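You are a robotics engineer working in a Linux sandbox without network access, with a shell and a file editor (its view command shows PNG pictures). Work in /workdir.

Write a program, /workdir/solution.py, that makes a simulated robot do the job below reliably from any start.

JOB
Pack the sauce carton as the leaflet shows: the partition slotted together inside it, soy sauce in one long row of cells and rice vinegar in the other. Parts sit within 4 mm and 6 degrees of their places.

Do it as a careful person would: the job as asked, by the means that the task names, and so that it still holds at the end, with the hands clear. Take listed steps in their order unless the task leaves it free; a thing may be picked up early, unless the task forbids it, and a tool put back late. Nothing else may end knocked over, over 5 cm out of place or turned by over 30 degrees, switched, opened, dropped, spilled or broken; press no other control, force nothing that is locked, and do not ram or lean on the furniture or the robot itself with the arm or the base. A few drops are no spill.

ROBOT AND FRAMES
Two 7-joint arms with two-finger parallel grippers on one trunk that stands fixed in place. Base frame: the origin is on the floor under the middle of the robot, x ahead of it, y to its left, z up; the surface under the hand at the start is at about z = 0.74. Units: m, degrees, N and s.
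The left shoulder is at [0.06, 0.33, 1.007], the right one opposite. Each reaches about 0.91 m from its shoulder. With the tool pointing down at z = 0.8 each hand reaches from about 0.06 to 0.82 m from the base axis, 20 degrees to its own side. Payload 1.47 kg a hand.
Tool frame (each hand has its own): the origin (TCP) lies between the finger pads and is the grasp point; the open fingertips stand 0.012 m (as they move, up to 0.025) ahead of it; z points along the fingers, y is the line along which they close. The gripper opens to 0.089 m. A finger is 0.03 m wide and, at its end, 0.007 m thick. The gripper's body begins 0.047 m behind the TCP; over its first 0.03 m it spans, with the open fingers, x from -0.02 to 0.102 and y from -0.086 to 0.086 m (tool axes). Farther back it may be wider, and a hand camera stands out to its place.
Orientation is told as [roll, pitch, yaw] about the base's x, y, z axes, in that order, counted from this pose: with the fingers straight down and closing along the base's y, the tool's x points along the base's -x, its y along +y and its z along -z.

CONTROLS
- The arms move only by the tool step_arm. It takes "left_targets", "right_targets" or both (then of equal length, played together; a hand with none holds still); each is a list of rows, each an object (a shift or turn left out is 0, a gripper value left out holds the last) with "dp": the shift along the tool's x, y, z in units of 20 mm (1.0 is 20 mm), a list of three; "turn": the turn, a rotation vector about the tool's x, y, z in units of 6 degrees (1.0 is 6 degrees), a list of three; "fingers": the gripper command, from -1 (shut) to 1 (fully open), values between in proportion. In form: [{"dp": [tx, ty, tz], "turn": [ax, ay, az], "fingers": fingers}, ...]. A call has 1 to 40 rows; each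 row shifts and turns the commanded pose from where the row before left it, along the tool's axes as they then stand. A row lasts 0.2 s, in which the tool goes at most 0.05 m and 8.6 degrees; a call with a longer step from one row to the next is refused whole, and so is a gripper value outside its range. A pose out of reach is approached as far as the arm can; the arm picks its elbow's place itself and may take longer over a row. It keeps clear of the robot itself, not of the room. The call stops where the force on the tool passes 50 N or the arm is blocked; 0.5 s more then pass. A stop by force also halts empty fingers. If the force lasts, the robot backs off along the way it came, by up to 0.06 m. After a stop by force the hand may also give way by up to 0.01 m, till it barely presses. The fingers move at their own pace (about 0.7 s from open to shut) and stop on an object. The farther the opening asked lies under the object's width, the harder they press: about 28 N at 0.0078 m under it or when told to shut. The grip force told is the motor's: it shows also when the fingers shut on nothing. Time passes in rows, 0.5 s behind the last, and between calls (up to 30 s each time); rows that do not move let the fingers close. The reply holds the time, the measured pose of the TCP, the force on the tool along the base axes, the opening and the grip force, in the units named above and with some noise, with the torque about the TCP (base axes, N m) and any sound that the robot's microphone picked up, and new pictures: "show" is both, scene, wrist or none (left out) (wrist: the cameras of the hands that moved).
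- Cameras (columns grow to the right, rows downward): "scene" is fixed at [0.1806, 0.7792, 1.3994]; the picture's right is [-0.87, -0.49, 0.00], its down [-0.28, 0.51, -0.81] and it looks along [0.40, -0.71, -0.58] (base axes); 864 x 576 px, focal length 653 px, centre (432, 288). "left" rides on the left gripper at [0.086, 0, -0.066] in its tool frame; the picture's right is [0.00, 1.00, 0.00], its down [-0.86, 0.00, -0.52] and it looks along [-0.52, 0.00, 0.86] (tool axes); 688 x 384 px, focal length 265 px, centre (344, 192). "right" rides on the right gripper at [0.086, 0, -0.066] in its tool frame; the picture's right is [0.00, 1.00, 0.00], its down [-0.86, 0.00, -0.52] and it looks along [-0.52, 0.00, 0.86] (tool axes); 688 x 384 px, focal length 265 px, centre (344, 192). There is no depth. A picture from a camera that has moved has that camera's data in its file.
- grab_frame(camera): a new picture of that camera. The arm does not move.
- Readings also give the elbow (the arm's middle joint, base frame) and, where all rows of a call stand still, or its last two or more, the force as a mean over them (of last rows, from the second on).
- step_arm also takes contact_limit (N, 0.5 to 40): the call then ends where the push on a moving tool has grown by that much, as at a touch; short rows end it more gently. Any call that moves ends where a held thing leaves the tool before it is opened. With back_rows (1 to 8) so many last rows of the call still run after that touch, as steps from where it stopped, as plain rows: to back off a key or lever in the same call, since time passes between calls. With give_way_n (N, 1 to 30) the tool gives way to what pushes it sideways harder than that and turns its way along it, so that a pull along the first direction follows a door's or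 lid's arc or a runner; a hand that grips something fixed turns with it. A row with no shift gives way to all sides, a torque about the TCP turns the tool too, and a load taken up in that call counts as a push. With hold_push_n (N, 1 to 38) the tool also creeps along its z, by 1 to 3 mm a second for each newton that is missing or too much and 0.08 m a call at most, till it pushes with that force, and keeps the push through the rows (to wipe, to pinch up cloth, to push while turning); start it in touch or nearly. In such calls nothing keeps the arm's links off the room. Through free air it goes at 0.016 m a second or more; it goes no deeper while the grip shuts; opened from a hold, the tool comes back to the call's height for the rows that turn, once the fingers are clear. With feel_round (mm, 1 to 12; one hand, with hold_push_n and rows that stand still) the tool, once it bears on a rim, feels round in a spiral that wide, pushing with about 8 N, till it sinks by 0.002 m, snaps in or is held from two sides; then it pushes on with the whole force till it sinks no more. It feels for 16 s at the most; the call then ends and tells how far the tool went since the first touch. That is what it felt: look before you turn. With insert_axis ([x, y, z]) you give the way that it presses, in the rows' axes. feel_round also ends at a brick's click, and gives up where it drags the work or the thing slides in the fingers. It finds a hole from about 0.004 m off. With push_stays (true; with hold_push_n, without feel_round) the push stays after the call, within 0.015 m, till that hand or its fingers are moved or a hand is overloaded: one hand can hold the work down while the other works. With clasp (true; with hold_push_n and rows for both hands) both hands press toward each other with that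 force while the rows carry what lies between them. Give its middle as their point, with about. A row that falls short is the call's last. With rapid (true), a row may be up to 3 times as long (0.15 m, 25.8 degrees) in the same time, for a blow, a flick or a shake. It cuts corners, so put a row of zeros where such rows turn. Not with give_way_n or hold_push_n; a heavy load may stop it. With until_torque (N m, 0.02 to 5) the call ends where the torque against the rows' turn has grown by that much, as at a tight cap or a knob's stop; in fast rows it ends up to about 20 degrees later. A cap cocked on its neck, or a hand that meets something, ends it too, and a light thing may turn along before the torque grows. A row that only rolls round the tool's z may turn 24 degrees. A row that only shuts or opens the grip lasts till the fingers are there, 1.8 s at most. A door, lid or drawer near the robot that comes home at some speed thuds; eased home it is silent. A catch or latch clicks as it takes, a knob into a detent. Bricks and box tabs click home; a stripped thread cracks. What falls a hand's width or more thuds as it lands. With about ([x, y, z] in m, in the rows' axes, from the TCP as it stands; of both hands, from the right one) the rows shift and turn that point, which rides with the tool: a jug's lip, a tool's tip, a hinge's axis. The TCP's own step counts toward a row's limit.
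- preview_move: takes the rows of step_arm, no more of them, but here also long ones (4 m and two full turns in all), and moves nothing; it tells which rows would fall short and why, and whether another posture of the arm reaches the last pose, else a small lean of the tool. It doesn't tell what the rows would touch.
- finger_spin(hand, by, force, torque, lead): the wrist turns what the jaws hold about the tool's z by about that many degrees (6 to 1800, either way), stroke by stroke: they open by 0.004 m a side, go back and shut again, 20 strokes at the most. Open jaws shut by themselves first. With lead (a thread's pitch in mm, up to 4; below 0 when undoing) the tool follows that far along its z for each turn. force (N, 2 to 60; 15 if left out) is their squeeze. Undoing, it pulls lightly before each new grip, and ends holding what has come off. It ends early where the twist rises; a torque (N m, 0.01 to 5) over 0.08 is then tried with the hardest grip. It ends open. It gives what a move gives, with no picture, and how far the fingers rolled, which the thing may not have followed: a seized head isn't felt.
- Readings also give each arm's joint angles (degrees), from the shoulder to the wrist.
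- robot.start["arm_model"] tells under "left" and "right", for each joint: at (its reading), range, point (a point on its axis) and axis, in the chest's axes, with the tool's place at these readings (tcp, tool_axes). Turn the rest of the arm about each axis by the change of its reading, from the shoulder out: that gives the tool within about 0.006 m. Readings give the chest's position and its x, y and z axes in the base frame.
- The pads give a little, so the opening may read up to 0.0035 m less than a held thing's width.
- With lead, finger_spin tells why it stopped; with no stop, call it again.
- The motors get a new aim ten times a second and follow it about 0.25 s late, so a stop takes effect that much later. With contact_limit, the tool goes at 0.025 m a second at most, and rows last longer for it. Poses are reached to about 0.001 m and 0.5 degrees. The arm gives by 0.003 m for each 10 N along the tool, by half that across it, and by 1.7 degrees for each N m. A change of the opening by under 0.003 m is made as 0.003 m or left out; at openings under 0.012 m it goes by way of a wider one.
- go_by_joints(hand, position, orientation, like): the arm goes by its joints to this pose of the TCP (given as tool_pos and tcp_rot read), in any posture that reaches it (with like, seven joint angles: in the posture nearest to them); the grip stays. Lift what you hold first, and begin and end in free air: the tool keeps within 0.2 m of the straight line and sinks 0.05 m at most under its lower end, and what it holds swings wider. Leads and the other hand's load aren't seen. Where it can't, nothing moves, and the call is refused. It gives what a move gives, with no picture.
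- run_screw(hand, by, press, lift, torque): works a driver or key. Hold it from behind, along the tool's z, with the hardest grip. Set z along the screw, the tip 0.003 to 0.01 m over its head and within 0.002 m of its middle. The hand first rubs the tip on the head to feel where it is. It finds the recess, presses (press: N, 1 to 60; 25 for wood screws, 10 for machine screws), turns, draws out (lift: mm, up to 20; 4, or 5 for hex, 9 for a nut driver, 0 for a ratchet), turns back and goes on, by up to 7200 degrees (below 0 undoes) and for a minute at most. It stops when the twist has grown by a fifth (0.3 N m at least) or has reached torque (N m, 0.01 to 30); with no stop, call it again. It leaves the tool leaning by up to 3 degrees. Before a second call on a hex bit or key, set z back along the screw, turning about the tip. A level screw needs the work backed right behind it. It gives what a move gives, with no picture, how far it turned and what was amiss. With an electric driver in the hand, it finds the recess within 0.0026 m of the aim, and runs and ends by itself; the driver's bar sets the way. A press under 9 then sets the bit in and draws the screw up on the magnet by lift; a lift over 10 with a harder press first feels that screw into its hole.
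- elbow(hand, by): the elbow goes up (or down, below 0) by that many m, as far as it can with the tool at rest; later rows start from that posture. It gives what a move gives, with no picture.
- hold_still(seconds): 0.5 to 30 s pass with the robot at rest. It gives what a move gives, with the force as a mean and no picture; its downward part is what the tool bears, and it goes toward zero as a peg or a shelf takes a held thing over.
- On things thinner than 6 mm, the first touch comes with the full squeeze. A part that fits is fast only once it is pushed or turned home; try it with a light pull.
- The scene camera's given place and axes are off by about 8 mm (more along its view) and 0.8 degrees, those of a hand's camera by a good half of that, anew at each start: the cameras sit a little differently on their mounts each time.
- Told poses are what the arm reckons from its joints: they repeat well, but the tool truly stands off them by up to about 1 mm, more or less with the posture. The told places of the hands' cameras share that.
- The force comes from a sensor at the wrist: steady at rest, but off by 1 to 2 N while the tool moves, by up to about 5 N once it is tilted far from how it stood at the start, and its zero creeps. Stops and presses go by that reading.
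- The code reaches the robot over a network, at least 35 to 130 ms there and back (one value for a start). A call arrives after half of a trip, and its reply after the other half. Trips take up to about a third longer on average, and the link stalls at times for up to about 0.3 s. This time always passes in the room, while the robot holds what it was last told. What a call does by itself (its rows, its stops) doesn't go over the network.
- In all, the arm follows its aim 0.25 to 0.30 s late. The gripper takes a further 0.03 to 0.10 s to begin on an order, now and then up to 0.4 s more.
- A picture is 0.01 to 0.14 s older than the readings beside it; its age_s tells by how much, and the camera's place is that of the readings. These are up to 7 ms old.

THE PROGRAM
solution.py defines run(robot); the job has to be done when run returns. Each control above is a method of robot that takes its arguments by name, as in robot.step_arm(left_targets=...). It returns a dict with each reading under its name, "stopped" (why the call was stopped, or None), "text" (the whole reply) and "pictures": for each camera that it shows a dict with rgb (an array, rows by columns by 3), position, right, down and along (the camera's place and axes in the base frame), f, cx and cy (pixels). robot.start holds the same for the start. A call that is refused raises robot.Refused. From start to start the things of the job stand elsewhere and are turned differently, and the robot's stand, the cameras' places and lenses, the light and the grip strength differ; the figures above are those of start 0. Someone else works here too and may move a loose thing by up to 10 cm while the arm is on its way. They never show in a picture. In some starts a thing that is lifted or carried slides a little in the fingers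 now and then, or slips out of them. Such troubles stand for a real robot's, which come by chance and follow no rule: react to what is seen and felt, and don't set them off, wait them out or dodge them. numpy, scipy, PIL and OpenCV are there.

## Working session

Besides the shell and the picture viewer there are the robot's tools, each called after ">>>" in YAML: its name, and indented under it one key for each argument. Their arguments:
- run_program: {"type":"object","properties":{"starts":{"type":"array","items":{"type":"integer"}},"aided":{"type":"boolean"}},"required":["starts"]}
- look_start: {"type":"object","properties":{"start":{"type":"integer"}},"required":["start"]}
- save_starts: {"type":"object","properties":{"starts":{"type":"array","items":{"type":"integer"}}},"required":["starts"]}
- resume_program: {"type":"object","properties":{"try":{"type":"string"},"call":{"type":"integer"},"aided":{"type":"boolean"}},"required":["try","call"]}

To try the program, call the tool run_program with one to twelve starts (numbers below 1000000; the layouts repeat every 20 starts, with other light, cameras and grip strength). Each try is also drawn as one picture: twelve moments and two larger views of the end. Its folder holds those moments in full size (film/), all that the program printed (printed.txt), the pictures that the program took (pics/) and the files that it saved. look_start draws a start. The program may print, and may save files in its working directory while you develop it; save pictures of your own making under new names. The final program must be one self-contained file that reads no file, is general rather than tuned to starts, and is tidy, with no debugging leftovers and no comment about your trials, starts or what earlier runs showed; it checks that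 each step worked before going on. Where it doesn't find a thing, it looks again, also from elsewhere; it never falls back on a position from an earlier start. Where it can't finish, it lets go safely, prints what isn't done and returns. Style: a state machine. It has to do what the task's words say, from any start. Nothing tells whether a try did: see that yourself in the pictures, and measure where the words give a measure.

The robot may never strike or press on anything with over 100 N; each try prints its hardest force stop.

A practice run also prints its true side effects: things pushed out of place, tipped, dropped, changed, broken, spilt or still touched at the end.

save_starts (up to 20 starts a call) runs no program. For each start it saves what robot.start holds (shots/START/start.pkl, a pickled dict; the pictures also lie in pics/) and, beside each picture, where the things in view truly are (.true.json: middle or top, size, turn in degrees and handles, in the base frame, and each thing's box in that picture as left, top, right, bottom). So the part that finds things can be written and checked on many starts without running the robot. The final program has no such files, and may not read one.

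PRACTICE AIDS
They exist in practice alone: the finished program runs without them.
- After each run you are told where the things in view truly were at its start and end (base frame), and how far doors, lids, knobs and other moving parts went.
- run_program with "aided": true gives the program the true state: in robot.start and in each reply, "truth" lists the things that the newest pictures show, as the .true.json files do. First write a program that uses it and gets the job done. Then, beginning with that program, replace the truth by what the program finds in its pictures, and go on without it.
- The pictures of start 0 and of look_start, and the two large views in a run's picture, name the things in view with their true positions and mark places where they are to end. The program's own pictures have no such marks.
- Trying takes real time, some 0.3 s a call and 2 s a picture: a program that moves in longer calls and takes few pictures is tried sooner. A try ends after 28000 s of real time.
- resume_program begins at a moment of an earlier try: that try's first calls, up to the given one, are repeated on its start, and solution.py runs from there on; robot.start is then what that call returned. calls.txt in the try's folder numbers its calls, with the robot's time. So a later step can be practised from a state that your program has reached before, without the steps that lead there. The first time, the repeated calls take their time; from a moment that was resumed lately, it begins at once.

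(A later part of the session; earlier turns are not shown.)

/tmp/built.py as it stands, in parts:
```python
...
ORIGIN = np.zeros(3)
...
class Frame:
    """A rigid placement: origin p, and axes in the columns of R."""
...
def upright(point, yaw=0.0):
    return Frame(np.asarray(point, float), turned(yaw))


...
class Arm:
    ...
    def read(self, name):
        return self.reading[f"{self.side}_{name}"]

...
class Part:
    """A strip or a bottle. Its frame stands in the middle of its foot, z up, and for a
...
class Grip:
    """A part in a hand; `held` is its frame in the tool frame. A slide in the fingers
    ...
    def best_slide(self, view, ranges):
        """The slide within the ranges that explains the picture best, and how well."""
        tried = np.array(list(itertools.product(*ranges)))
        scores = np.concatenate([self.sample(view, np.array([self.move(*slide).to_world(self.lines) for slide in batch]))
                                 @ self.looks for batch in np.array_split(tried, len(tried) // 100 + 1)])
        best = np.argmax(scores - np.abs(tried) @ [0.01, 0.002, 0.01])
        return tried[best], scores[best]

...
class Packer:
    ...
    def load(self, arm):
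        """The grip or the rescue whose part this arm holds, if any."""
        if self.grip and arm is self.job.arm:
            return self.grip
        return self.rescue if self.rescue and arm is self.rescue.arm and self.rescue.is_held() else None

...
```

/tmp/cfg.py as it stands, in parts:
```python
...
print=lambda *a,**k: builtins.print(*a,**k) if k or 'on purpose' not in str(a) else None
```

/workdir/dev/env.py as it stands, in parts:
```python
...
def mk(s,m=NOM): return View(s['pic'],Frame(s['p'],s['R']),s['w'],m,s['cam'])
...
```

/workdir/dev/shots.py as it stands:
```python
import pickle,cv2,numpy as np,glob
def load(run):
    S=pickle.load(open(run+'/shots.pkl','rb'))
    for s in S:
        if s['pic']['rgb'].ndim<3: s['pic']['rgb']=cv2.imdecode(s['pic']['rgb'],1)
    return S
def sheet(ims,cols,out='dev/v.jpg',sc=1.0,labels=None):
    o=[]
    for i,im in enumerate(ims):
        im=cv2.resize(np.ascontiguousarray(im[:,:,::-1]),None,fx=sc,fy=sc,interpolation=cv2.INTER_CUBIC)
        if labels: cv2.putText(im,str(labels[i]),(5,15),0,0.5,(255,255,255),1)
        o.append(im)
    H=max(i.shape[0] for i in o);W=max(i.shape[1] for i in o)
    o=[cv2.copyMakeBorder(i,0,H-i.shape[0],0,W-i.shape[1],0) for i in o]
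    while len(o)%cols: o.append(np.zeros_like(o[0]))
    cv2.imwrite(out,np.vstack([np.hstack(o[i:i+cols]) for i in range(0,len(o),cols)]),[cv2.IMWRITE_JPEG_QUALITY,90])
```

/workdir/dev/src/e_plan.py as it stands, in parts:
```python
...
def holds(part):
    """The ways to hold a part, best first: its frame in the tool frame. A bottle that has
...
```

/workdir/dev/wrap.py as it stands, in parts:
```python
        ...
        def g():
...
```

>>> run_program:
  starts: [152,153,154,156,160,163]
  aided: true

```text
start 152: the program ran to its end; ended at 2662 s after 1262 calls; force stops 0; side effects: sauce vinegar on the floor; sauce vinegar was dropped, not set down; sauce vinegar was dropped, not set down; sauce soy was dropped, not set down; sauce soy was dropped, not set down; sauce vinegar was dropped, not set down; picture: runs/035_start152/film.png
truly, at the start (base frame, m): open sauce carton middle [0.57, -0.098, 0.773], turned -94.0 degrees; long partition strip middle [0.642, 0.208, 0.795], turned -95.0 degrees; short partition strip middle [0.577, 0.155, 0.795], turned -95.0 degrees; short partition strip middle [0.711, 0.26, 0.795], turned -95.0 degrees; short partition strip middle [0.532, 0.276, 0.795], turned -95.0 degrees; soy sauce bottle middle [0.576, -0.305, 0.815], turned 51.0 degrees; soy sauce bottle middle [0.735, -0.335, 0.815], turned -155.0 degrees; soy sauce bottle middle [0.442, 0.01, 0.815], turned 157.0 degrees; rice vinegar bottle middle [0.693, -0.106, 0.815], turned 54.0 degrees; rice vinegar bottle middle [0.483, -0.485, 0.815], turned -18.0 degrees; rice vinegar bottle middle [0.454, -0.172, 0.815], turned -19.0 degrees; rice vinegar bottle middle [0.581, -0.506, 0.815], turned 38.0 degrees; strip holder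 middle [0.617, 0.21, 0.753], turned -95.0 degrees
truly, at the end (base frame, m): open sauce carton middle [0.571, -0.082, 0.773], turned -94.0 degrees; long partition strip middle [0.571, -0.083, 0.789], turned -94.0 degrees; short partition strip middle [0.572, -0.082, 0.789], turned -3.0 degrees; short partition strip middle [0.575, -0.027, 0.789], turned 176.0 degrees; short partition strip middle [0.567, -0.139, 0.789], turned 177.0 degrees; soy sauce bottle middle [0.6, -0.057, 0.819], turned 71.0 degrees; soy sauce bottle middle [0.592, -0.168, 0.819], turned -157.0 degrees; soy sauce bottle middle [0.596, -0.114, 0.819], turned -129.0 degrees; soy sauce bottle middle [0.604, -0.002, 0.819], turned 148.0 degrees; rice vinegar bottle middle [0.543, -0.053, 0.819], turned 32.0 degrees; rice vinegar bottle middle [0.548, 0.003, 0.819], turned -9.0 degrees; rice vinegar bottle middle [0.54, -0.108, 0.819], turned 89.0 degrees
INSERT: the long strip does not go down into its place
PICK: the right arm did not get to its pose: stopped in row 6 (right hand): the held thing left the tool; the commanded pose is now the measured one
PICK: the soy sauce bottle is not where it was
Not done: the next rice vinegar bottle was not found; 1 x rice vinegar bottle not packed

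start 153: the program ran to its end; ended at 1160 s after 641 calls; force stops 0; side effects: sauce vinegar was dropped, not set down; sauce vinegar was dropped, not set down; sauce soy was dropped, not set down; sauce vinegar was dropped, not set down; sauce soy was dropped, not set down; sauce vinegar was dropped, not set down; picture: runs/035_start153/film.png
truly, at the start (base frame, m): open sauce carton middle [0.43, -0.005, 0.773], turned -98.0 degrees; long partition strip middle [0.63, 0.266, 0.795], turned -92.0 degrees; short partition strip middle [0.569, 0.21, 0.795], turned -92.0 degrees; short partition strip middle [0.697, 0.322, 0.795], turned -92.0 degrees; short partition strip middle [0.517, 0.328, 0.795], turned -92.0 degrees; soy sauce bottle middle [0.713, -0.472, 0.815], turned 129.0 degrees; soy sauce bottle middle [0.514, -0.402, 0.815], turned -48.0 degrees; soy sauce bottle middle [0.433, -0.382, 0.815], turned 84.0 degrees; soy sauce bottle middle [0.563, 0.017, 0.815], turned 49.0 degrees; rice vinegar bottle middle [0.593, -0.127, 0.815], turned 146.0 degrees; rice vinegar bottle middle [0.604, -0.549, 0.815], turned 55.0 degrees; rice vinegar bottle middle [0.694, -0.235, 0.815], turned 81.0 degrees; rice vinegar bottle middle [0.654, -0.312, 0.815], turned 140.0 degrees; strip holder middle [0.605, 0.267, 0.753], turned -92.0 degrees
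truly, at the end (base frame, m): open sauce carton middle [0.43, -0.004, 0.773], turned -98.0 degrees; long partition strip middle [0.43, -0.003, 0.789], turned 82.0 degrees; short partition strip middle [0.43, -0.003, 0.789], turned -10.0 degrees; short partition strip middle [0.438, 0.052, 0.789], turned 172.0 degrees; short partition strip middle [0.422, -0.059, 0.789], turned 172.0 degrees; soy sauce bottle middle [0.445, -0.092, 0.819], turned 177.0 degrees; soy sauce bottle middle [0.452, -0.035, 0.819], turned -5.0 degrees; soy sauce bottle middle [0.462, 0.02, 0.819], turned 134.0 degrees; soy sauce bottle middle [0.469, 0.075, 0.819], turned 57.0 degrees; rice vinegar bottle middle [0.413, 0.084, 0.819], turned 172.0 degrees; rice vinegar bottle middle [0.389, -0.084, 0.819], turned 122.0 degrees; rice vinegar bottle middle [0.406, 0.028, 0.819], turned 149.0 degrees; rice vinegar bottle middle [0.398, -0.028, 0.819], turned 176.0 degrees
The carton is packed.

start 154: the program ran to its end; ended at 1311 s after 688 calls; force stops 0; side effects: sauce vinegar on the floor; sauce soy was dropped, not set down; sauce soy was dropped, not set down; sauce vinegar was dropped, not set down; sauce soy was dropped, not set down; sauce vinegar was dropped, not set down; picture: runs/035_start154/film.png
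truly, at the start (base frame, m): open sauce carton middle [0.393, 0.047, 0.773], turned -8.0 degrees; long partition strip middle [0.55, 0.304, 0.795], turned -93.0 degrees; short partition strip middle [0.487, 0.249, 0.795], turned -93.0 degrees; short partition strip middle [0.617, 0.359, 0.795], turned -93.0 degrees; short partition strip middle [0.437, 0.367, 0.795], turned -93.0 degrees; soy sauce bottle middle [0.528, -0.141, 0.815], turned -56.0 degrees; soy sauce bottle middle [0.504, -0.386, 0.815], turned -163.0 degrees; soy sauce bottle middle [0.599, -0.286, 0.815], turned 124.0 degrees; soy sauce bottle middle [0.354, -0.428, 0.815], turned -8.0 degrees; rice vinegar bottle middle [0.514, -0.479, 0.815], turned -53.0 degrees; rice vinegar bottle middle [0.435, -0.293, 0.815], turned -61.0 degrees; rice vinegar bottle middle [0.308, -0.137, 0.815], turned -174.0 degrees; rice vinegar bottle middle [0.563, 0.001, 0.815], turned 1.0 degrees; strip holder middle [0.525, 0.305, 0.753], turned -93.0 degrees
truly, at the end (base frame, m): open sauce carton middle [0.392, 0.047, 0.773], turned -8.0 degrees; long partition strip middle [0.393, 0.047, 0.789], turned 172.0 degrees; short partition strip middle [0.392, 0.047, 0.789], turned -98.0 degrees; short partition strip middle [0.337, 0.054, 0.789], turned 81.0 degrees; short partition strip middle [0.448, 0.039, 0.789], turned 83.0 degrees; soy sauce bottle middle [0.478, 0.064, 0.819], turned -44.0 degrees; soy sauce bottle middle [0.368, 0.078, 0.819], turned -98.0 degrees; soy sauce bottle middle [0.423, 0.071, 0.819], turned 161.0 degrees; soy sauce bottle middle [0.311, 0.086, 0.819], turned 60.0 degrees; rice vinegar bottle middle [0.361, 0.023, 0.819], turned -8.0 degrees; rice vinegar bottle middle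 [0.416, 0.015, 0.819], turned -159.0 degrees; rice vinegar bottle middle [0.471, 0.008, 0.819], turned 11.0 degrees
Not done: the next rice vinegar bottle was not found; 1 x rice vinegar bottle not packed

start 156: the program ran to its end; ended at 1295 s after 670 calls; force stops 0; side effects: sauce soy is still touched; picture: runs/035_start156/film.png
truly, at the start (base frame, m): open sauce carton middle [0.381, 0.016, 0.773], turned -149.0 degrees; long partition strip middle [0.384, 0.306, 0.795], turned -97.0 degrees; short partition strip middle [0.456, 0.355, 0.795], turned -97.0 degrees; short partition strip middle [0.278, 0.378, 0.795], turned -97.0 degrees; soy sauce bottle middle [0.32, -0.276, 0.815], turned -179.0 degrees; soy sauce bottle middle [0.266, -0.419, 0.815], turned 108.0 degrees; soy sauce bottle middle [0.279, -0.194, 0.815], turned -14.0 degrees; soy sauce bottle middle [0.43, -0.419, 0.815], turned -19.0 degrees; rice vinegar bottle middle [0.436, -0.175, 0.815], turned -118.0 degrees; rice vinegar bottle middle [0.558, -0.081, 0.815], turned 89.0 degrees; rice vinegar bottle middle [0.411, -0.294, 0.815], turned -66.0 degrees; rice vinegar bottle middle [0.526, -0.153, 0.815], turned -26.0 degrees; strip holder middle [0.36, 0.309, 0.753], turned -97.0 degrees; leaflet middle [0.752, -0.02, 0.873], turned -83.0 degrees
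truly, at the end (base frame, m): open sauce carton middle [0.378, 0.015, 0.773], turned -149.0 degrees; long partition strip middle [0.377, 0.015, 0.789], turned -148.0 degrees; short partition strip middle [0.377, 0.015, 0.789], turned -59.0 degrees; short partition strip middle [0.33, -0.015, 0.789], turned 121.0 degrees; short partition strip middle [0.425, 0.044, 0.789], turned -58.0 degrees; soy sauce bottle middle [0.316, 0.51, 1.1], turned -58.0 degrees; soy sauce bottle middle [0.266, -0.419, 0.815], turned 108.0 degrees; soy sauce bottle middle [0.464, 0.034, 0.819], turned 0.0 degrees; soy sauce bottle middle [0.43, -0.419, 0.815], turned -19.0 degrees; rice vinegar bottle middle [0.436, -0.175, 0.815], turned -118.0 degrees; rice vinegar bottle middle [0.558, -0.081, 0.815], turned 89.0 degrees; rice vinegar bottle middle [0.411, -0.294, 0.815], turned -66.0 degrees; rice vinegar bottle middle [0.526, -0.153, 0.815], turned -26.0 degrees; strip holder middle [0.36, 0.309, 0.753], turned -97.0 degrees
CARRY: the left arm did not get to its pose
CARRY: the left arm did not get to its pose
CARRY: the left arm did not get to its pose
CARRY: the left arm did not get to its pose
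CARRY: the left arm did not get to its pose
CARRY: the left arm did not get to its pose
CARRY: the left arm did not get to its pose
CARRY: the left arm did not get to its pose
CARRY: the left arm did not get to its pose
CARRY: the left arm did not get to its pose
CARRY: the left arm did not get to its pose
CARRY: the left arm did not get to its pose
CARRY: the left arm did not get to its pose
CARRY: the left arm did not get to its pose
CARRY: the left arm did not get to its pose
CARRY: the left arm did not get to its pose
CARRY: the left arm did not get to its pose
CARRY: the left arm did not get to its pose
CARRY: the left arm did not get to its pose
CARRY: the left arm did not get to its pose
CARRY: the left arm did not get to its pose
CARRY: the left arm did not get to its pose
CARRY: the left arm did not get to its pose
CARRY: the left arm did not get to its pose
CARRY: the left arm did not get to its pose
CARRY: the left arm did not get to its pose
FINISH: the left arm did not get to its pose
Not done: 3 x soy sauce bottle not packed; 4 x rice vinegar bottle not packed

start 160: the program ran to its end; ended at 1554 s after 779 calls; force stops 0; side effects: sauce vinegar was dropped, not set down; sauce soy was dropped, not set down; sauce vinegar was dropped, not set down; sauce vinegar was dropped, not set down; sauce soy was dropped, not set down; sauce soy was dropped, not set down; picture: runs/035_start160/film.png
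truly, at the start (base frame, m): open sauce carton middle [0.552, 0.093, 0.773], turned -92.0 degrees; long partition strip middle [0.558, 0.373, 0.795], turned -84.0 degrees; short partition strip middle [0.504, 0.309, 0.795], turned -84.0 degrees; short partition strip middle [0.616, 0.437, 0.795], turned -84.0 degrees; short partition strip middle [0.437, 0.419, 0.795], turned -84.0 degrees; soy sauce bottle middle [0.683, 0.085, 0.815], turned 11.0 degrees; soy sauce bottle middle [0.597, -0.27, 0.815], turned 43.0 degrees; soy sauce bottle middle [0.388, -0.099, 0.815], turned -134.0 degrees; soy sauce bottle middle [0.428, 0.098, 0.815], turned -21.0 degrees; rice vinegar bottle middle [0.677, -0.181, 0.815], turned 83.0 degrees; rice vinegar bottle middle [0.51, -0.094, 0.815], turned 28.0 degrees; rice vinegar bottle middle [0.709, -0.288, 0.815], turned -13.0 degrees; rice vinegar bottle middle [0.627, -0.071, 0.815], turned 166.0 degrees; strip holder middle [0.533, 0.37, 0.753], turned -84.0 degrees; leaflet middle [0.848, 0.112, 0.873], turned -90.0 degrees
truly, at the end (base frame, m): open sauce carton middle [0.552, 0.095, 0.773], turned -91.0 degrees; long partition strip middle [0.553, 0.096, 0.789], turned 89.0 degrees; short partition strip middle [0.552, 0.096, 0.789], turned -2.0 degrees; short partition strip middle [0.554, 0.152, 0.789], turned 177.0 degrees; short partition strip middle [0.551, 0.041, 0.789], turned 179.0 degrees; soy sauce bottle middle [0.581, 0.179, 0.819], turned 21.0 degrees; soy sauce bottle middle [0.578, 0.011, 0.819], turned 71.0 degrees; soy sauce bottle middle [0.579, 0.067, 0.819], turned -136.0 degrees; soy sauce bottle middle [0.58, 0.123, 0.819], turned -5.0 degrees; rice vinegar bottle middle [0.522, 0.068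, 0.819], turned 109.0 degrees; rice vinegar bottle middle [0.525, 0.124, 0.819], turned 45.0 degrees; rice vinegar bottle middle [0.52, 0.013, 0.819], turned 22.0 degrees; rice vinegar bottle middle [0.525, 0.181, 0.819], turned -175.0 degrees; strip holder middle [0.533, 0.37, 0.753], turned -84.0 degrees
The carton is packed.

start 163: the program ran to its end; ended at 1633 s after 855 calls; force stops 0; side effects: none; picture: runs/035_start163/film.png
truly, at the start (base frame, m): open sauce carton middle [0.593, 0.008, 0.773], turned -100.0 degrees; long partition strip middle [0.56, 0.354, 0.795], turned -67.0 degrees; short partition strip middle [0.527, 0.277, 0.795], turned -67.0 degrees; short partition strip middle [0.597, 0.432, 0.795], turned -67.0 degrees; short partition strip middle [0.431, 0.363, 0.795], turned -67.0 degrees; soy sauce bottle middle [0.396, -0.247, 0.815], turned 0.0 degrees; soy sauce bottle middle [0.764, -0.321, 0.815], turned 154.0 degrees; soy sauce bottle middle [0.465, -0.124, 0.815], turned 106.0 degrees; soy sauce bottle middle [0.446, -0.33, 0.815], turned -109.0 degrees; rice vinegar bottle middle [0.71, -0.464, 0.815], turned -9.0 degrees; rice vinegar bottle middle [0.402, 0.004, 0.815], turned -128.0 degrees; rice vinegar bottle middle [0.6, -0.214, 0.815], turned -173.0 degrees; rice vinegar bottle middle [0.451, -0.489, 0.815], turned -136.0 degrees; strip holder middle [0.537, 0.344, 0.753], turned -67.0 degrees; leaflet middle [0.861, 0.123, 0.873], turned -84.0 degrees
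truly, at the end (base frame, m): open sauce carton middle [0.594, 0.01, 0.773], turned -99.0 degrees; long partition strip middle [0.594, 0.011, 0.789], turned -101.0 degrees; short partition strip middle [0.594, 0.012, 0.789], turned -12.0 degrees; short partition strip middle [0.604, 0.066, 0.789], turned -14.0 degrees; short partition strip middle [0.584, -0.044, 0.789], turned -7.0 degrees; soy sauce bottle middle [0.367, 0.141, 0.764], turned -122.0 degrees; soy sauce bottle middle [0.764, -0.321, 0.815], turned 154.0 degrees; soy sauce bottle middle [0.635, 0.088, 0.819], turned -86.0 degrees; soy sauce bottle middle [0.446, -0.33, 0.815], turned -109.0 degrees; rice vinegar bottle middle [0.71, -0.464, 0.815], turned -9.0 degrees; rice vinegar bottle middle [0.402, 0.004, 0.815], turned -128.0 degrees; rice vinegar bottle middle [0.6, -0.214, 0.815], turned -173.0 degrees; rice vinegar bottle middle [0.451, -0.489, 0.815], turned -136.0 degrees; strip holder middle [0.537, 0.344, 0.753], turned -67.0 degrees
INSERT: the left arm did not get to its pose
INSERT: the left arm did not get to its pose
INSERT: the left arm did not get to its pose
INSERT: the left arm did not get to its pose
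INSERT: the left arm did not get to its pose
INSERT: the left arm did not get to its pose
INSERT: the left arm did not get to its pose
INSERT: the left arm did not get to its pose
CARRY: the left arm did not get to its pose: stopped in row 4 (left hand): the held thing left the tool; the commanded pose is now the measured one
SURVEY: the left arm did not get to its pose
SURVEY: the left arm did not get to its pose
SURVEY: the left arm did not get to its pose
SURVEY: the left arm did not get to its pose
SURVEY: the left arm did not get to its pose
SURVEY: the left arm did not get to its pose
SURVEY: the left arm did not get to its pose
SURVEY: the left arm did not get to its pose
SURVEY: the left arm did not get to its pose
SURVEY: the left arm did not get to its pose
SURVEY: the left arm did not get to its pose
SURVEY: the left arm did not get to its pose
SURVEY: the left arm did not get to its pose
SURVEY: the left arm did not get to its pose
Not done: 3 x soy sauce bottle not packed; 4 x rice vinegar bottle not packed
```

```bash
cd /workdir; for n in 156 163; do echo "=== $n"; grep -n -A26 -m1 FALLEN runs/035_start$n/log.txt | cut -c1-190; done; for n in 152 153 154 160; do echo "=== $n"; grep -E 'FALLEN|TO SPOT|fit |straighten|!!|blocked|twist \[.*([4-9]|[0-9][0-9]).*\]' runs/035_start$n/log.txt | cut -c1-150 | sed -e 's/cpu.*twist/twist/' | head -32; done
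```

```text
=== 156
26:   FALLEN soy sauce bottle [0.454, -0.122, 0.764] yaw -149.0 tilt 90 call 241
27-      fit 0.29 lean 94 [ 0.454 -0.123  0.765] ('err', array([ 0.4, -1.1,  1.2]), 90) shot 78
28-  seek -> CHOOSE cpu 7.7 shots 69 78 call 262 [0.0888, 0.0883]
29-choose -> SURVEY t 488.8 []
30-survey t 521.7 cpu 4.6 shots 79 84 carton (array([0.377, 0.015]), -149) {'long': 0, 'short': 0, 'soy': 2, 'vinegar': 4} packed 5 lying 0 twist [12, 0, 0]  -> EXAMINE
31-examine t 541.5 cpu 5.1 shots 85 87 carton (array([0.377, 0.014]), -149) {'long': 0, 'short': 0, 'soy': 2, 'vinegar': 4} packed 5 lying 0 twist [12, 0, 0]  -> SEEK
32-      fit 0.30 lean 90 [ 0.45  -0.119  0.764] ('err', array([-4. ,  2.7, -0.1]), 90) shot 97
33-  seek -> CHOOSE cpu 8.7 shots 88 97 call 307 [0.0883, 0.0883]
34-choose -> SURVEY t 600.7 []
35-survey t 631.9 cpu 5.3 shots 98 103 carton (array([0.377, 0.015]), -149) {'long': 0, 'short': 0, 'soy': 2, 'vinegar': 4} packed 5 lying 0 twist [12, 0, 0]  -> EXAMINE
36-examine t 651.3 cpu 6.6 shots 104 106 carton (array([0.377, 0.014]), -149) {'long': 0, 'short': 0, 'soy': 2, 'vinegar': 4} packed 5 lying 0 twist [12, 0, 0]  -> SEEK
37-      fit 0.29 lean 94 [ 0.455 -0.123  0.766] ('err', array([ 0.8, -0.9,  1.7]), 90) shot 116
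38-  seek -> CHOOSE cpu 8.0 shots 107 116 call 354 [0.0883, 0.0883]
39-choose -> STRAIGHTEN t 712.0 []
40-straighten -> SURVEY t 725.8 []
41-survey t 760.5 cpu 4.2 shots 118 124 carton (array([0.378, 0.015]), -149) {'long': 0, 'short': 0, 'soy': 2, 'vinegar': 4} packed 5 lying 0 twist [12, 0, 0]  -> EXAMINE
42-examine t 781.0 cpu 4.0 shots 125 127 carton (array([0.377, 0.014]), -149) {'long': 0, 'short': 0, 'soy': 2, 'vinegar': 4} packed 5 lying 0 twist [-1, 0, 0]  -> SEEK
43-      fit 0.29 lean 90 [ 0.45  -0.12   0.764] ('err', array([-3.6,  2.4, -0.2]), 90) shot 137
44-  seek -> CHOOSE cpu 7.8 shots 128 137 call 406 [0.0888, 0.0883]
45-choose -> SURVEY t 836.7 []
46-survey t 870.3 cpu 4.9 shots 138 143 carton (array([0.378, 0.015]), -149) {'long': 0, 'short': 0, 'soy': 2, 'vinegar': 4} packed 5 lying 0 twist [-1, 0, 0]  -> EXAMINE
47-examine t 891.4 cpu 5.2 shots 144 146 carton (array([0.377, 0.014]), -149) {'long': 0, 'short': 0, 'soy': 2, 'vinegar': 4} packed 5 lying 0 twist [-1, 0, 0]  -> SEEK
48-      fit 0.35 lean 88 [ 0.451 -0.12   0.764] ('err', array([-2.9,  2.5,  0.2]), 90) shot 156
49-  seek -> CHOOSE cpu 8.3 shots 147 156 call 454 [0.0888, 0.0883]
50-soy [ 0.411 -0.056] None right pitch 1 wind 268 
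51-  TO SPOT [ 0.249 -0.232  0.764] lean 90 fallen 1 hold z 0.060 p 90 pick p 1 r 0 w 268 cpu 2.0 t 951.8 call 454 shot 157
52-      fit 0.51 lean 90 [ 0.453 -0.121  0.765] ('err', array([-1.4,  1.1,  0.7]), 90) shot 157
=== 163
19:   FALLEN soy sauce bottle [0.449, -0.094, 0.764] yaw 155.0 tilt 90 call 197
20-      fit 0.47 lean 91 [ 0.449 -0.094  0.764] ('err', array([ 0.2, -0.1,  0.3]), 90) shot 64
21-  seek -> CHOOSE cpu 8.3 shots 55 64 call 218 [0.0883, 0.089]
22-choose -> STRAIGHTEN t 388.5 []
23-straighten -> SURVEY t 400.8 []
24-survey t 431.0 cpu 4.4 shots 66 73 carton (array([0.594, 0.01 ]), -99) {'long': 0, 'short': 0, 'soy': 4, 'vinegar': 4} packed 4 lying 1 twist [0, -11, 1]  -> EXAMINE
25-examine t 450.4 cpu 4.1 shots 74 76 carton (array([0.593, 0.01 ]), -99) {'long': 0, 'short': 0, 'soy': 3, 'vinegar': 4} packed 4 lying 0 twist [0, -2, 1]  -> SEEK
26-      fit 0.47 lean 91 [ 0.449 -0.094  0.765] ('err', array([-0.1, -0.1,  1. ]), 90) shot 86
27-  seek -> CHOOSE cpu 8.2 shots 77 86 call 269 [0.089, 0.089]
28-soy [ 0.481 -0.026] None right pitch -21 wind 327 
29-  TO SPOT [ 0.516 -0.168  0.74 ] lean 0 fallen 1 hold z 0.060 p 70 pick p -21 r 0 w 327 cpu 0.6 t 509.2 call 269 shot 87
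30-      fit 0.38 lean 91 [ 0.449 -0.093  0.764] ('err', array([-0.3,  0.7,  0.1]), 90) shot 87
31-survey t 580.6 cpu 4.5 shots 91 98 carton (array([0.594, 0.01 ]), -99) {'long': 0, 'short': 0, 'soy': 4, 'vinegar': 4} packed 4 lying 1 twist [0, -2, 1]  -> EXAMINE
32-examine t 599.2 cpu 3.9 shots 99 101 carton (array([0.594, 0.01 ]), -99) {'long': 0, 'short': 0, 'soy': 4, 'vinegar': 4} packed 4 lying 0 twist [0, -2, 1]  -> CHOOSE
33-soy [ 0.517 -0.169] (-1.5,) right pitch 15 wind 179 t 599.2 call 317 shot 102
34-     seen [ 1.  -0.8] TRUE [0.9 0.  0. ] tilt 0  
35-soy [ 0.396 -0.247] (-0.5,) right pitch 15 wind 180 t 637.4 call 337 shot 107
36-   DROP soy row 10 [0.626 0.035 1.031] call 348
37-  !! carry t=654.8 call 348 shot 109: Setback('the right arm did not get to its pose: dropped on purpose') [0.626 0.035 1.031]
38-recover -> SURVEY t 658.8 []
39-survey t 692.0 cpu 4.2 shots 110 117 carton (array([0.594, 0.01 ]), -100) {'long': 0, 'short': 0, 'soy': 2, 'vinegar': 4} packed 5 lying 0 twist [0, -2, 1]  -> EXAMINE
40-examine t 710.5 cpu 4.0 shots 118 120 carton (array([0.594, 0.01 ]), -99) {'long': 0, 'short': 0, 'soy': 2, 'vinegar': 4} packed 5 lying 0 twist [-7, 8, 1]  -> SEEK
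41-   FALLEN soy sauce bottle [0.571, 0.051, 0.854] yaw -16.0 tilt 97 call 379
42-      fit 0.51 lean 97 [0.572 0.051 0.853] ('err', array([ 0.9,  0.4, -0.5]), 97) shot 130
43-  seek -> CHOOSE cpu 8.1 shots 121 130 call 399 [0.089, 0.089]
44-choose -> STRAIGHTEN t 760.9 []
45-straighten -> SURVEY t 774.8 []
=== 152
    blocked 1 shot 19 call 59
    blocked 2 shot 21 call 69
    blocked 3 shot 23 call 79
    blocked 4 shot 25 call 89
  !! insert t=175.3 call 99 shot 27: Setback('the long strip does not go down into its place') [ 0.57  -0.088  0.92 ]
    blocked 1 shot 29 call 111
  !! pick t=355.2 call 214 shot 52: Setback('the right arm did not get to its pose: stopped in row 6 (right hand): the held thing left the tool; the c
  !! carry t=443.2 call 257 shot 66: Setback('the right arm did not get to its pose: dropped on purpose') [0.54  0.003 1.03 ]
  !! carry t=556.0 call 317 shot 85: Setback('the right arm did not get to its pose: dropped on purpose') [ 0.581 -0.269  1.03 ]
  !! carry t=669.2 call 379 shot 104: Setback('the right arm did not get to its pose: dropped on purpose') [ 0.598 -0.115  1.029]
  !! carry t=778.8 call 438 shot 123: Setback('the right arm did not get to its pose: dropped on purpose') [ 0.595 -0.17   1.03 ]
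   FALLEN soy sauce bottle [0.497, -0.291, 0.764] yaw -98.0 tilt 90 call 467
      fit 0.49 lean 91 [ 0.499 -0.291  0.763] ('err', array([ 1.9, -0.5, -0.7]), 90) shot 143
  TO SPOT [ 0.484 -0.36   0.74 ] lean 0 fallen 1 hold z 0.060 p 50 pick p 41 r 0 w 194 cpu 0.6 t 888.8 call 488 shot 144
      fit 0.25 lean 91 [ 0.499 -0.293  0.764] ('err', array([ 1.7, -2. , -0.5]), 90) shot 144
  !! pick t=897.6 call 491 shot 144: Setback('the soy sauce bottle is not where it was') [ 0.515 -0.294  0.841]
      fit 0.50 lean 91 [ 0.499 -0.291  0.763] ('err', array([ 1.7, -0.4, -0.7]), 90) shot 164
  TO SPOT [ 0.484 -0.36   0.74 ] lean 0 fallen 1 hold z 0.060 p 50 pick p 41 r 0 w 194 cpu 0.5 t 1009.9 call 543 shot 165
      fit 0.26 lean 92 [ 0.499 -0.293  0.764] ('err', array([ 1.7, -1.9, -0.1]), 90) shot 165
  !! carry t=1152.8 call 621 shot 187: Setback('the right arm did not get to its pose: dropped on purpose') [0.551 0.005 1.034]
   FALLEN rice vinegar bottle [1.061, 0.529, 0.024] yaw 93.0 tilt 90 call 648
  !! carry t=1479.7 call 760 shot 239: Setback('the right arm did not get to its pose: dropped on purpose') [ 0.512 -0.288  1.031]
   FALLEN rice vinegar bottle [1.061, 0.529, 0.024] yaw 93.0 tilt 90 call 788
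  !! carry t=1794.0 call 899 shot 291: Setback('the right arm did not get to its pose: dropped on purpose') [ 0.528 -0.244  1.03 ]
   FALLEN rice vinegar bottle [1.061, 0.529, 0.024] yaw 93.0 tilt 90 call 928
=== 153
  !! carry t=277.8 call 158 shot 42: Setback('the right arm did not get to its pose: dropped on purpose') [0.469 0.075 1.029]
  !! carry t=390.3 call 219 shot 61: Setback('the right arm did not get to its pose: dropped on purpose') [ 0.436 -0.345  1.031]
  !! carry t=496.1 call 278 shot 80: Setback('the right arm did not get to its pose: dropped on purpose') [ 0.497 -0.291  1.03 ]
  !! carry t=608.3 call 339 shot 99: Setback('the right arm did not get to its pose: dropped on purpose') [ 0.496 -0.199  1.029]
  !! carry t=710.8 call 398 shot 118: Setback('the right arm did not get to its pose: dropped on purpose') [ 0.568 -0.098  1.074]
  !! carry t=826.0 call 461 shot 137: Setback('the right arm did not get to its pose: dropped on purpose') [0.436 0.002 1.073]
  !! carry t=939.2 call 522 shot 156: Setback('the right arm did not get to its pose: dropped on purpose') [ 0.389 -0.144  1.03 ]
  !! carry t=1048.8 call 581 shot 175: Setback('the right arm did not get to its pose: dropped on purpose') [ 0.528 -0.465  1.03 ]
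=== 154
  !! carry t=271.2 call 154 shot 41: Setback('the right arm did not get to its pose: dropped on purpose') [ 0.495 -0.006  1.031]
  !! carry t=383.1 call 214 shot 60: Setback('the right arm did not get to its pose: dropped on purpose') [0.427 0.036 1.029]
  !! carry t=492.8 call 274 shot 79: Setback('the right arm did not get to its pose: dropped on purpose') [ 0.504 -0.386  1.074]
  !! carry t=600.2 call 333 shot 98: Setback('the right arm did not get to its pose: dropped on purpose') [ 0.365 -0.131  1.03 ]
  !! carry t=709.0 call 392 shot 117: Setback('the right arm did not get to its pose: dropped on purpose') [0.503 0.006 1.028]
  !! carry t=820.0 call 453 shot 136: Setback('the right arm did not get to its pose: dropped on purpose') [ 0.395 -0.016  1.03 ]
  !! carry t=927.8 call 513 shot 155: Setback('the right arm did not get to its pose: dropped on purpose') [ 0.41  -0.187  1.03 ]
  !! carry t=1037.3 call 573 shot 174: Setback('the right arm did not get to its pose: dropped on purpose') [0.304 0.03  1.029]
   FALLEN rice vinegar bottle [0.855, -0.116, 0.024] yaw -179.0 tilt 90 call 600
=== 160
  !! carry t=302.2 call 163 shot 42: Setback('the right arm did not get to its pose: dropped on purpose') [0.583 0.178 1.029]
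   FALLEN soy sauce bottle [0.552, 0.135, 0.86] yaw -61.0 tilt 56 call 191
      fit 0.47 lean 58 [0.553 0.135 0.859] ('err', array([ 0.8,  0. , -0.7]), 56) shot 63
  TO SPOT [0.42 0.12 0.74] lean 0 fallen 1 hold z 0.060 p 59 pick p 1 r 0 w 222 cpu 0.7 t 413.5 call 211 shot 64
      fit 0.35 lean 57 [0.551 0.133 0.856] ('err', array([-1. , -1.7, -3.9]), 56) shot 64
examine t 510.0 twist [-4, 0,
straighten -> SURVEY t 527.4 []
survey t 565.3 twist [-4, 0, 
examine t 588.4 twist [-1, 0,
straighten -> SURVEY t 611.5 []
survey t 654.5 twist [-1, 0, 
  !! carry t=727.9 call 363 shot 110: Setback('the right arm did not get to its pose: dropped on purpose') [0.501 0.121 1.03 ]
  !! carry t=846.8 call 424 shot 129: Setback('the right arm did not get to its pose: dropped on purpose') [ 0.415 -0.076  1.032]
  !! carry t=964.7 call 483 shot 148: Setback('the right arm did not get to its pose: dropped on purpose') [ 0.582 -0.06   1.074]
  !! carry t=1078.7 call 543 shot 167: Setback('the right arm did not get to its pose: dropped on purpose') [ 0.528 -0.04   1.03 ]
  !! carry t=1197.3 call 603 shot 186: Setback('the right arm did not get to its pose: dropped on purpose') [ 0.512 -0.057  1.031]
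  !! carry t=1318.1 call 662 shot 205: Setback('the right arm did not get to its pose: dropped on purpose') [ 0.528 -0.031  1.031]
  !! carry t=1434.3 call 720 shot 224: Setback('the right arm did not get to its pose: dropped on purpose') [ 0.632 -0.212  1.029]
```

```bash
cd /workdir; head -22 runs/035_start152/log.txt | cut -c1-200; sed -n 44,62p runs/035_start152/calls.txt | cut -c1-260; head -8 runs/033_start152/log.txt | cut -c1-160
```

```text
survey t 39.0 cpu 4.5 shots 0 7 carton (array([ 0.568, -0.103]), -94) {'long': 0, 'short': 0, 'soy': 0, 'vinegar': 0} packed 0 lying 0 twist []  -> EXAMINE
examine t 86.6 cpu 5.9 shots 8 15 carton (array([ 0.57 , -0.098]), -94) {'long': 1, 'short': 3, 'soy': 4, 'vinegar': 4} packed 0 lying 0 twist []  -> CHOOSE
long [0.642 0.208] (0.0,) left pitch 0 wind 96 t 86.6 call 40 shot 16
    carry slide 14.5 tilt -3.5 score 0.48 INSERT shot 19
    blocked 1 shot 19 call 59
    carry slide 14.5 tilt -3.5 score 0.52 INSERT shot 21
    blocked 2 shot 21 call 69
    carry slide 14.5 tilt -3.5 score 0.52 INSERT shot 23
    blocked 3 shot 23 call 79
    carry slide 14.5 tilt -3.5 score 0.52 INSERT shot 25
    blocked 4 shot 25 call 89
    carry slide 14.5 tilt -3.5 score 0.50 INSERT shot 27
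  !! insert t=175.3 call 99 shot 27: Setback('the long strip does not go down into its place') [ 0.57  -0.088  0.92 ]
recover -> CARRY t 179.2 []
    carry slide 14.5 tilt -3.5 score 0.50 INSERT shot 29
    blocked 1 shot 29 call 111
    carry slide 13.2 tilt 2.8 score 0.46 INSERT shot 31
     seen [-0.  -0.2] 0.0 TRUE [0. 0. 0.] tilt 0 yaw 0  
short [0.577 0.155] (0,) left pitch 0 wind 103 t 221.2 call 130 shot 36
     seen [0.  1.6] -0.4 TRUE [-0.1  1.   0. ] tilt 0 yaw 0 proud -0.7[44.6 33.3] 
short [0.532 0.276] (1,) left pitch 15 wind 271 t 258.4 call 155 shot 41
     seen [-0.   0.2] 0.0 TRUE [ 1.  -0.8  0. ] tilt 0 yaw 0 proud 0.4[44.7 34.4] 
44 96.5 s step_arm
45 97.4 s step_arm
46 99.6 s step_arm
47 100.8 s step_arm
48 101.6 s step_arm
49 103.5 s step_arm
50 104.3 s step_arm
51 108.9 s step_arm
52 110.4 s step_arm
53 111.2 s step_arm
54 113.0 s step_arm
55 113.8 s step_arm
56 114.9 s step_arm
57 116.4 s step_arm
58 117.6 s step_arm
59 118.8 s step_arm
60 119.6 s step_arm
61 121.6 s step_arm
62 123.0 s step_arm
survey t 39.0 cpu 3.5 shots 0 7 carton (array([ 0.568, -0.103]), -94) {'long': 0, 'short': 0, 'soy': 0, 'vinegar': 0} packed 0 lying 0 leaflet True -> EXAMINE
examine t 85.8 cpu 5.2 shots 8 15 carton (array([ 0.57 , -0.098]), -94) {'long': 1, 'short': 3, 'soy': 4, 'vinegar': 4} packed 0 lying 0 leaflet True -> CHOOSE
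long [0.642 0.208] (0.0,) left pitch 0 wind 96 t 85.8 call 40 shot 16
     seen [0.  0.4] 0.2 TRUE [1.  0.1 0. ] tilt 0 yaw 0  
short [0.577 0.155] (0,) left pitch 0 wind 103 t 130.3 call 68 shot 24
     seen [0. 2.] 0.1 TRUE [0.9 1.1 0. ] tilt 0 yaw 0 proud -0.6[44.4 33. ] 
short [0.532 0.275] (1,) left pitch 15 wind 271 t 168.0 call 92 shot 29
     seen [-0.   0.3] 0.1 TRUE [0.9 0.2 0. ] tilt 0 yaw 0 proud 0.1[44.6 34.2] 
```

```bash
cd /workdir; cat > /tmp/t18.py <<'EOF'
exec(open('/workdir/dev/env.py').read())
S=pickle.load(open('runs/035_start152/shots.pkl','rb'))[:34]
ims=[]
for k in (16,17,18,19,21,27,29,31):
    s=S[k]; s['pic']['rgb']=cv2.imdecode(s['pic']['rgb'],1); v=mk(s,Frame(*s['mount']))
    T={t['name'][:6]:t for t in s['truth'] if 'carton' in t['name'] or 'long' in t['name']}
    print(k,s['tag'],np.round(s['p'],4),[(n,t['centre'],t['yaw'],t['tilt']) for n,t in T.items()])
    ims.append(((v.rgb/255.)**0.7*255).astype(np.uint8))
sheet([ims[i] for i in (2,3,4,6)],2)
EOF
python3 /tmp/t18.py
```

```text
16 pick long [0.642  0.2083 0.9024] [('open s', [0.57, -0.098, 0.773], -94.0, 0), ('long p', [0.642, 0.208, 0.795], -95.0, 0)]
17 pick long [0.6419 0.2078 0.8322] [('open s', [0.57, -0.098, 0.773], -94.0, 0), ('long p', [0.642, 0.208, 0.795], -95.0, 0)]
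18 carry long [0.6415 0.2084 0.8821] [('open s', [0.57, -0.098, 0.773], -94.0, 0), ('long p', [0.642, 0.208, 0.828], -95.0, 0)]
19 carry long [ 0.5709 -0.0976  0.9419] [('open s', [0.57, -0.098, 0.773], -94.0, 0), ('long p', [0.571, -0.097, 0.887], -94.0, 0)]
21 carry long [ 0.5707 -0.0957  0.9389] [('open s', [0.57, -0.098, 0.773], -94.0, 0), ('long p', [0.57, -0.099, 0.884], -94.0, 4)]
27 carry long [ 0.5704 -0.0899  0.9395] [('open s', [0.57, -0.095, 0.773], -94.0, 0), ('long p', [0.57, -0.093, 0.885], -94.0, 4)]
29 carry long [ 0.5709 -0.0876  0.9394] [('open s', [0.57, -0.093, 0.773], -94.0, 0), ('long p', [0.571, -0.091, 0.885], -94.0, 4)]
31 carry long [ 0.5713 -0.0857  0.9389] [('open s', [0.571, -0.09, 0.773], -93.0, 0), ('long p', [0.571, -0.089, 0.885], -94.0, 3)]
```

View /workdir/dev/v.jpg

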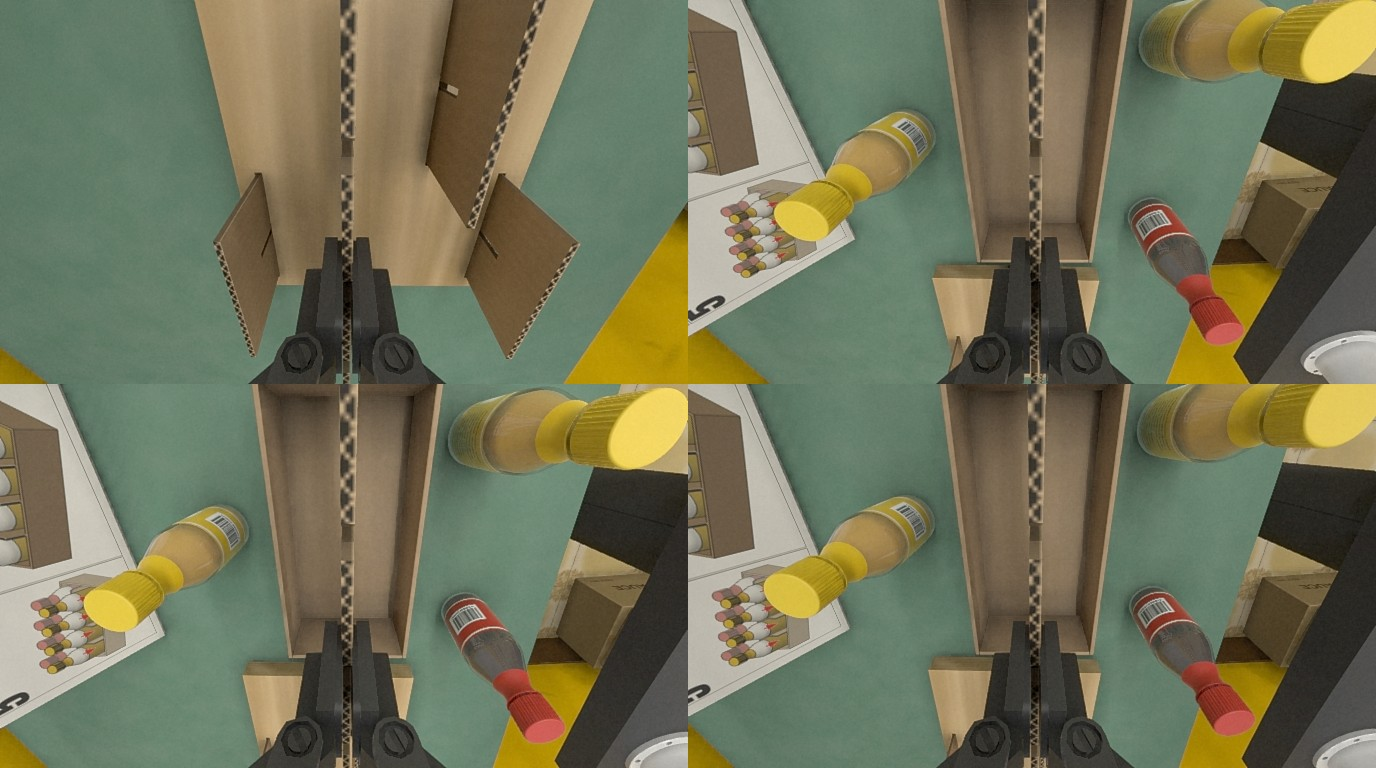

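```bash
cd /workdir; cat > /tmp/t18.py <<'EOF'
exec(open('/workdir/dev/env.py').read())
S=pickle.load(open('runs/035_start152/shots.pkl','rb'))[:34]
V=[]
for s in S:
    s['pic']['rgb']=cv2.imdecode(s['pic']['rgb'],1); V.append(mk(s,Frame(*s['mount'])))
part=Part('long',upright(ORIGIN)); g=Grip(part,holds(part)[0],V[17])
for k in (18,19,21,31):
  for ranges in [(np.arange(-3, 3.1, 0.5), np.arange(-3, 14.1, 0.5), np.arange(-3, 3.1, 0.5)),(np.arange(-4, 4.1, 1.0), np.arange(-6, 30.1, 1.0), np.arange(-15, 15.1, 0.75)),(np.arange(-3, 3.1, 0.5), np.arange(-3, 26.1, 0.5), np.arange(-3, 3.1, 0.5))]:
    t0=time.time(); r,s0=g.best_slide(V[k],ranges); sl,sc=g.best_slide(V[k],[v+np.linspace(-.5,.5,7) for v in r]); print(k,r,'%.2f'%s0,np.round(sl,1),'%.2f'%sc,'%.1fs'%(time.time()-t0),end=' | ')
  print()
EOF
python3 /tmp/t18.py; grep -h "carry slide" runs/0[23]*/log.txt | awk '{print $3,$5,$7}' | sort -n | uniq | tr '\n' ';' | cut -c1-2500
```

```text
18 [-0.5 14.  -3. ] 0.44 [-0.5 14.5 -3.5] 0.50 0.5s | 18 [ 0. 17.  0.] 0.94 [-0.2 17.3  0. ] 0.97 1.2s | 18 [ 0. 17.  0.] 0.94 [-0.2 17.3  0. ] 0.97 0.9s | 
19 [-0.5 14.  -3. ] 0.44 [-0.5 14.3 -3.5] 0.50 0.5s | 19 [ 0. 17.  0.] 0.94 [-0.2 17.3  0. ] 0.97 1.2s | 19 [ 0. 17.  0.] 0.94 [-0.2 17.3  0. ] 0.97 0.8s | 
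21 [-0.5 14.  -2.5] 0.48 [-0.8 14.5 -3. ] 0.52 0.5s | 21 [ 0.   17.    0.75] 0.94 [-0.2 17.3  0.9] 0.97 1.1s | 21 [-0.5 17.5  0.5] 0.96 [-0.2 17.3  1. ] 0.97 0.8s | 
31 [-0.5 14.  -3. ] 0.45 [-0.5 14.  -3.5] 0.49 0.5s | 31 [ 0. 17.  0.] 0.96 [-0.2 17.2  0. ] 0.97 1.2s | 31 [ 0. 17.  0.] 0.96 [-0.2 17.2  0. ] 0.97 0.8s | 
-0.2 0.0 0.41;0.0 -0.8 0.42;0.0 -1.0 0.50;0.0 -1.2 0.46;2.2 -0.2 0.77;3.5 0.2 0.96;3.8 0.0 0.95;3.8 0.0 0.96;4.3 0.0 0.94;4.3 0.0 0.96;4.8 0.0 0.68;5.0 0.0 0.95;5.7 0.2 0.93;5.8 0.3 0.93;6.2 0.0 0.98;7.0 0.0 0.89;7.2 0.0 0.93;8.0 0.0 0.96;9.8 -0.2 0.87;10.3 -0.3 0.81;13.2 2.8 0.46;14.2 0.0 0.85;14.2 2.3 0.79;14.5 -3.5 0.48;14.5 -3.5 0.50;14.5 -3.5 0.52;16.8 1.8 0.77;21.0 0.5 0.81;23.3 0.7 0.79;24.3 0.0 0.96;27.7 -0.8 0.70;28.8 0.0 0.84;29.7 0.2 0.89;
```

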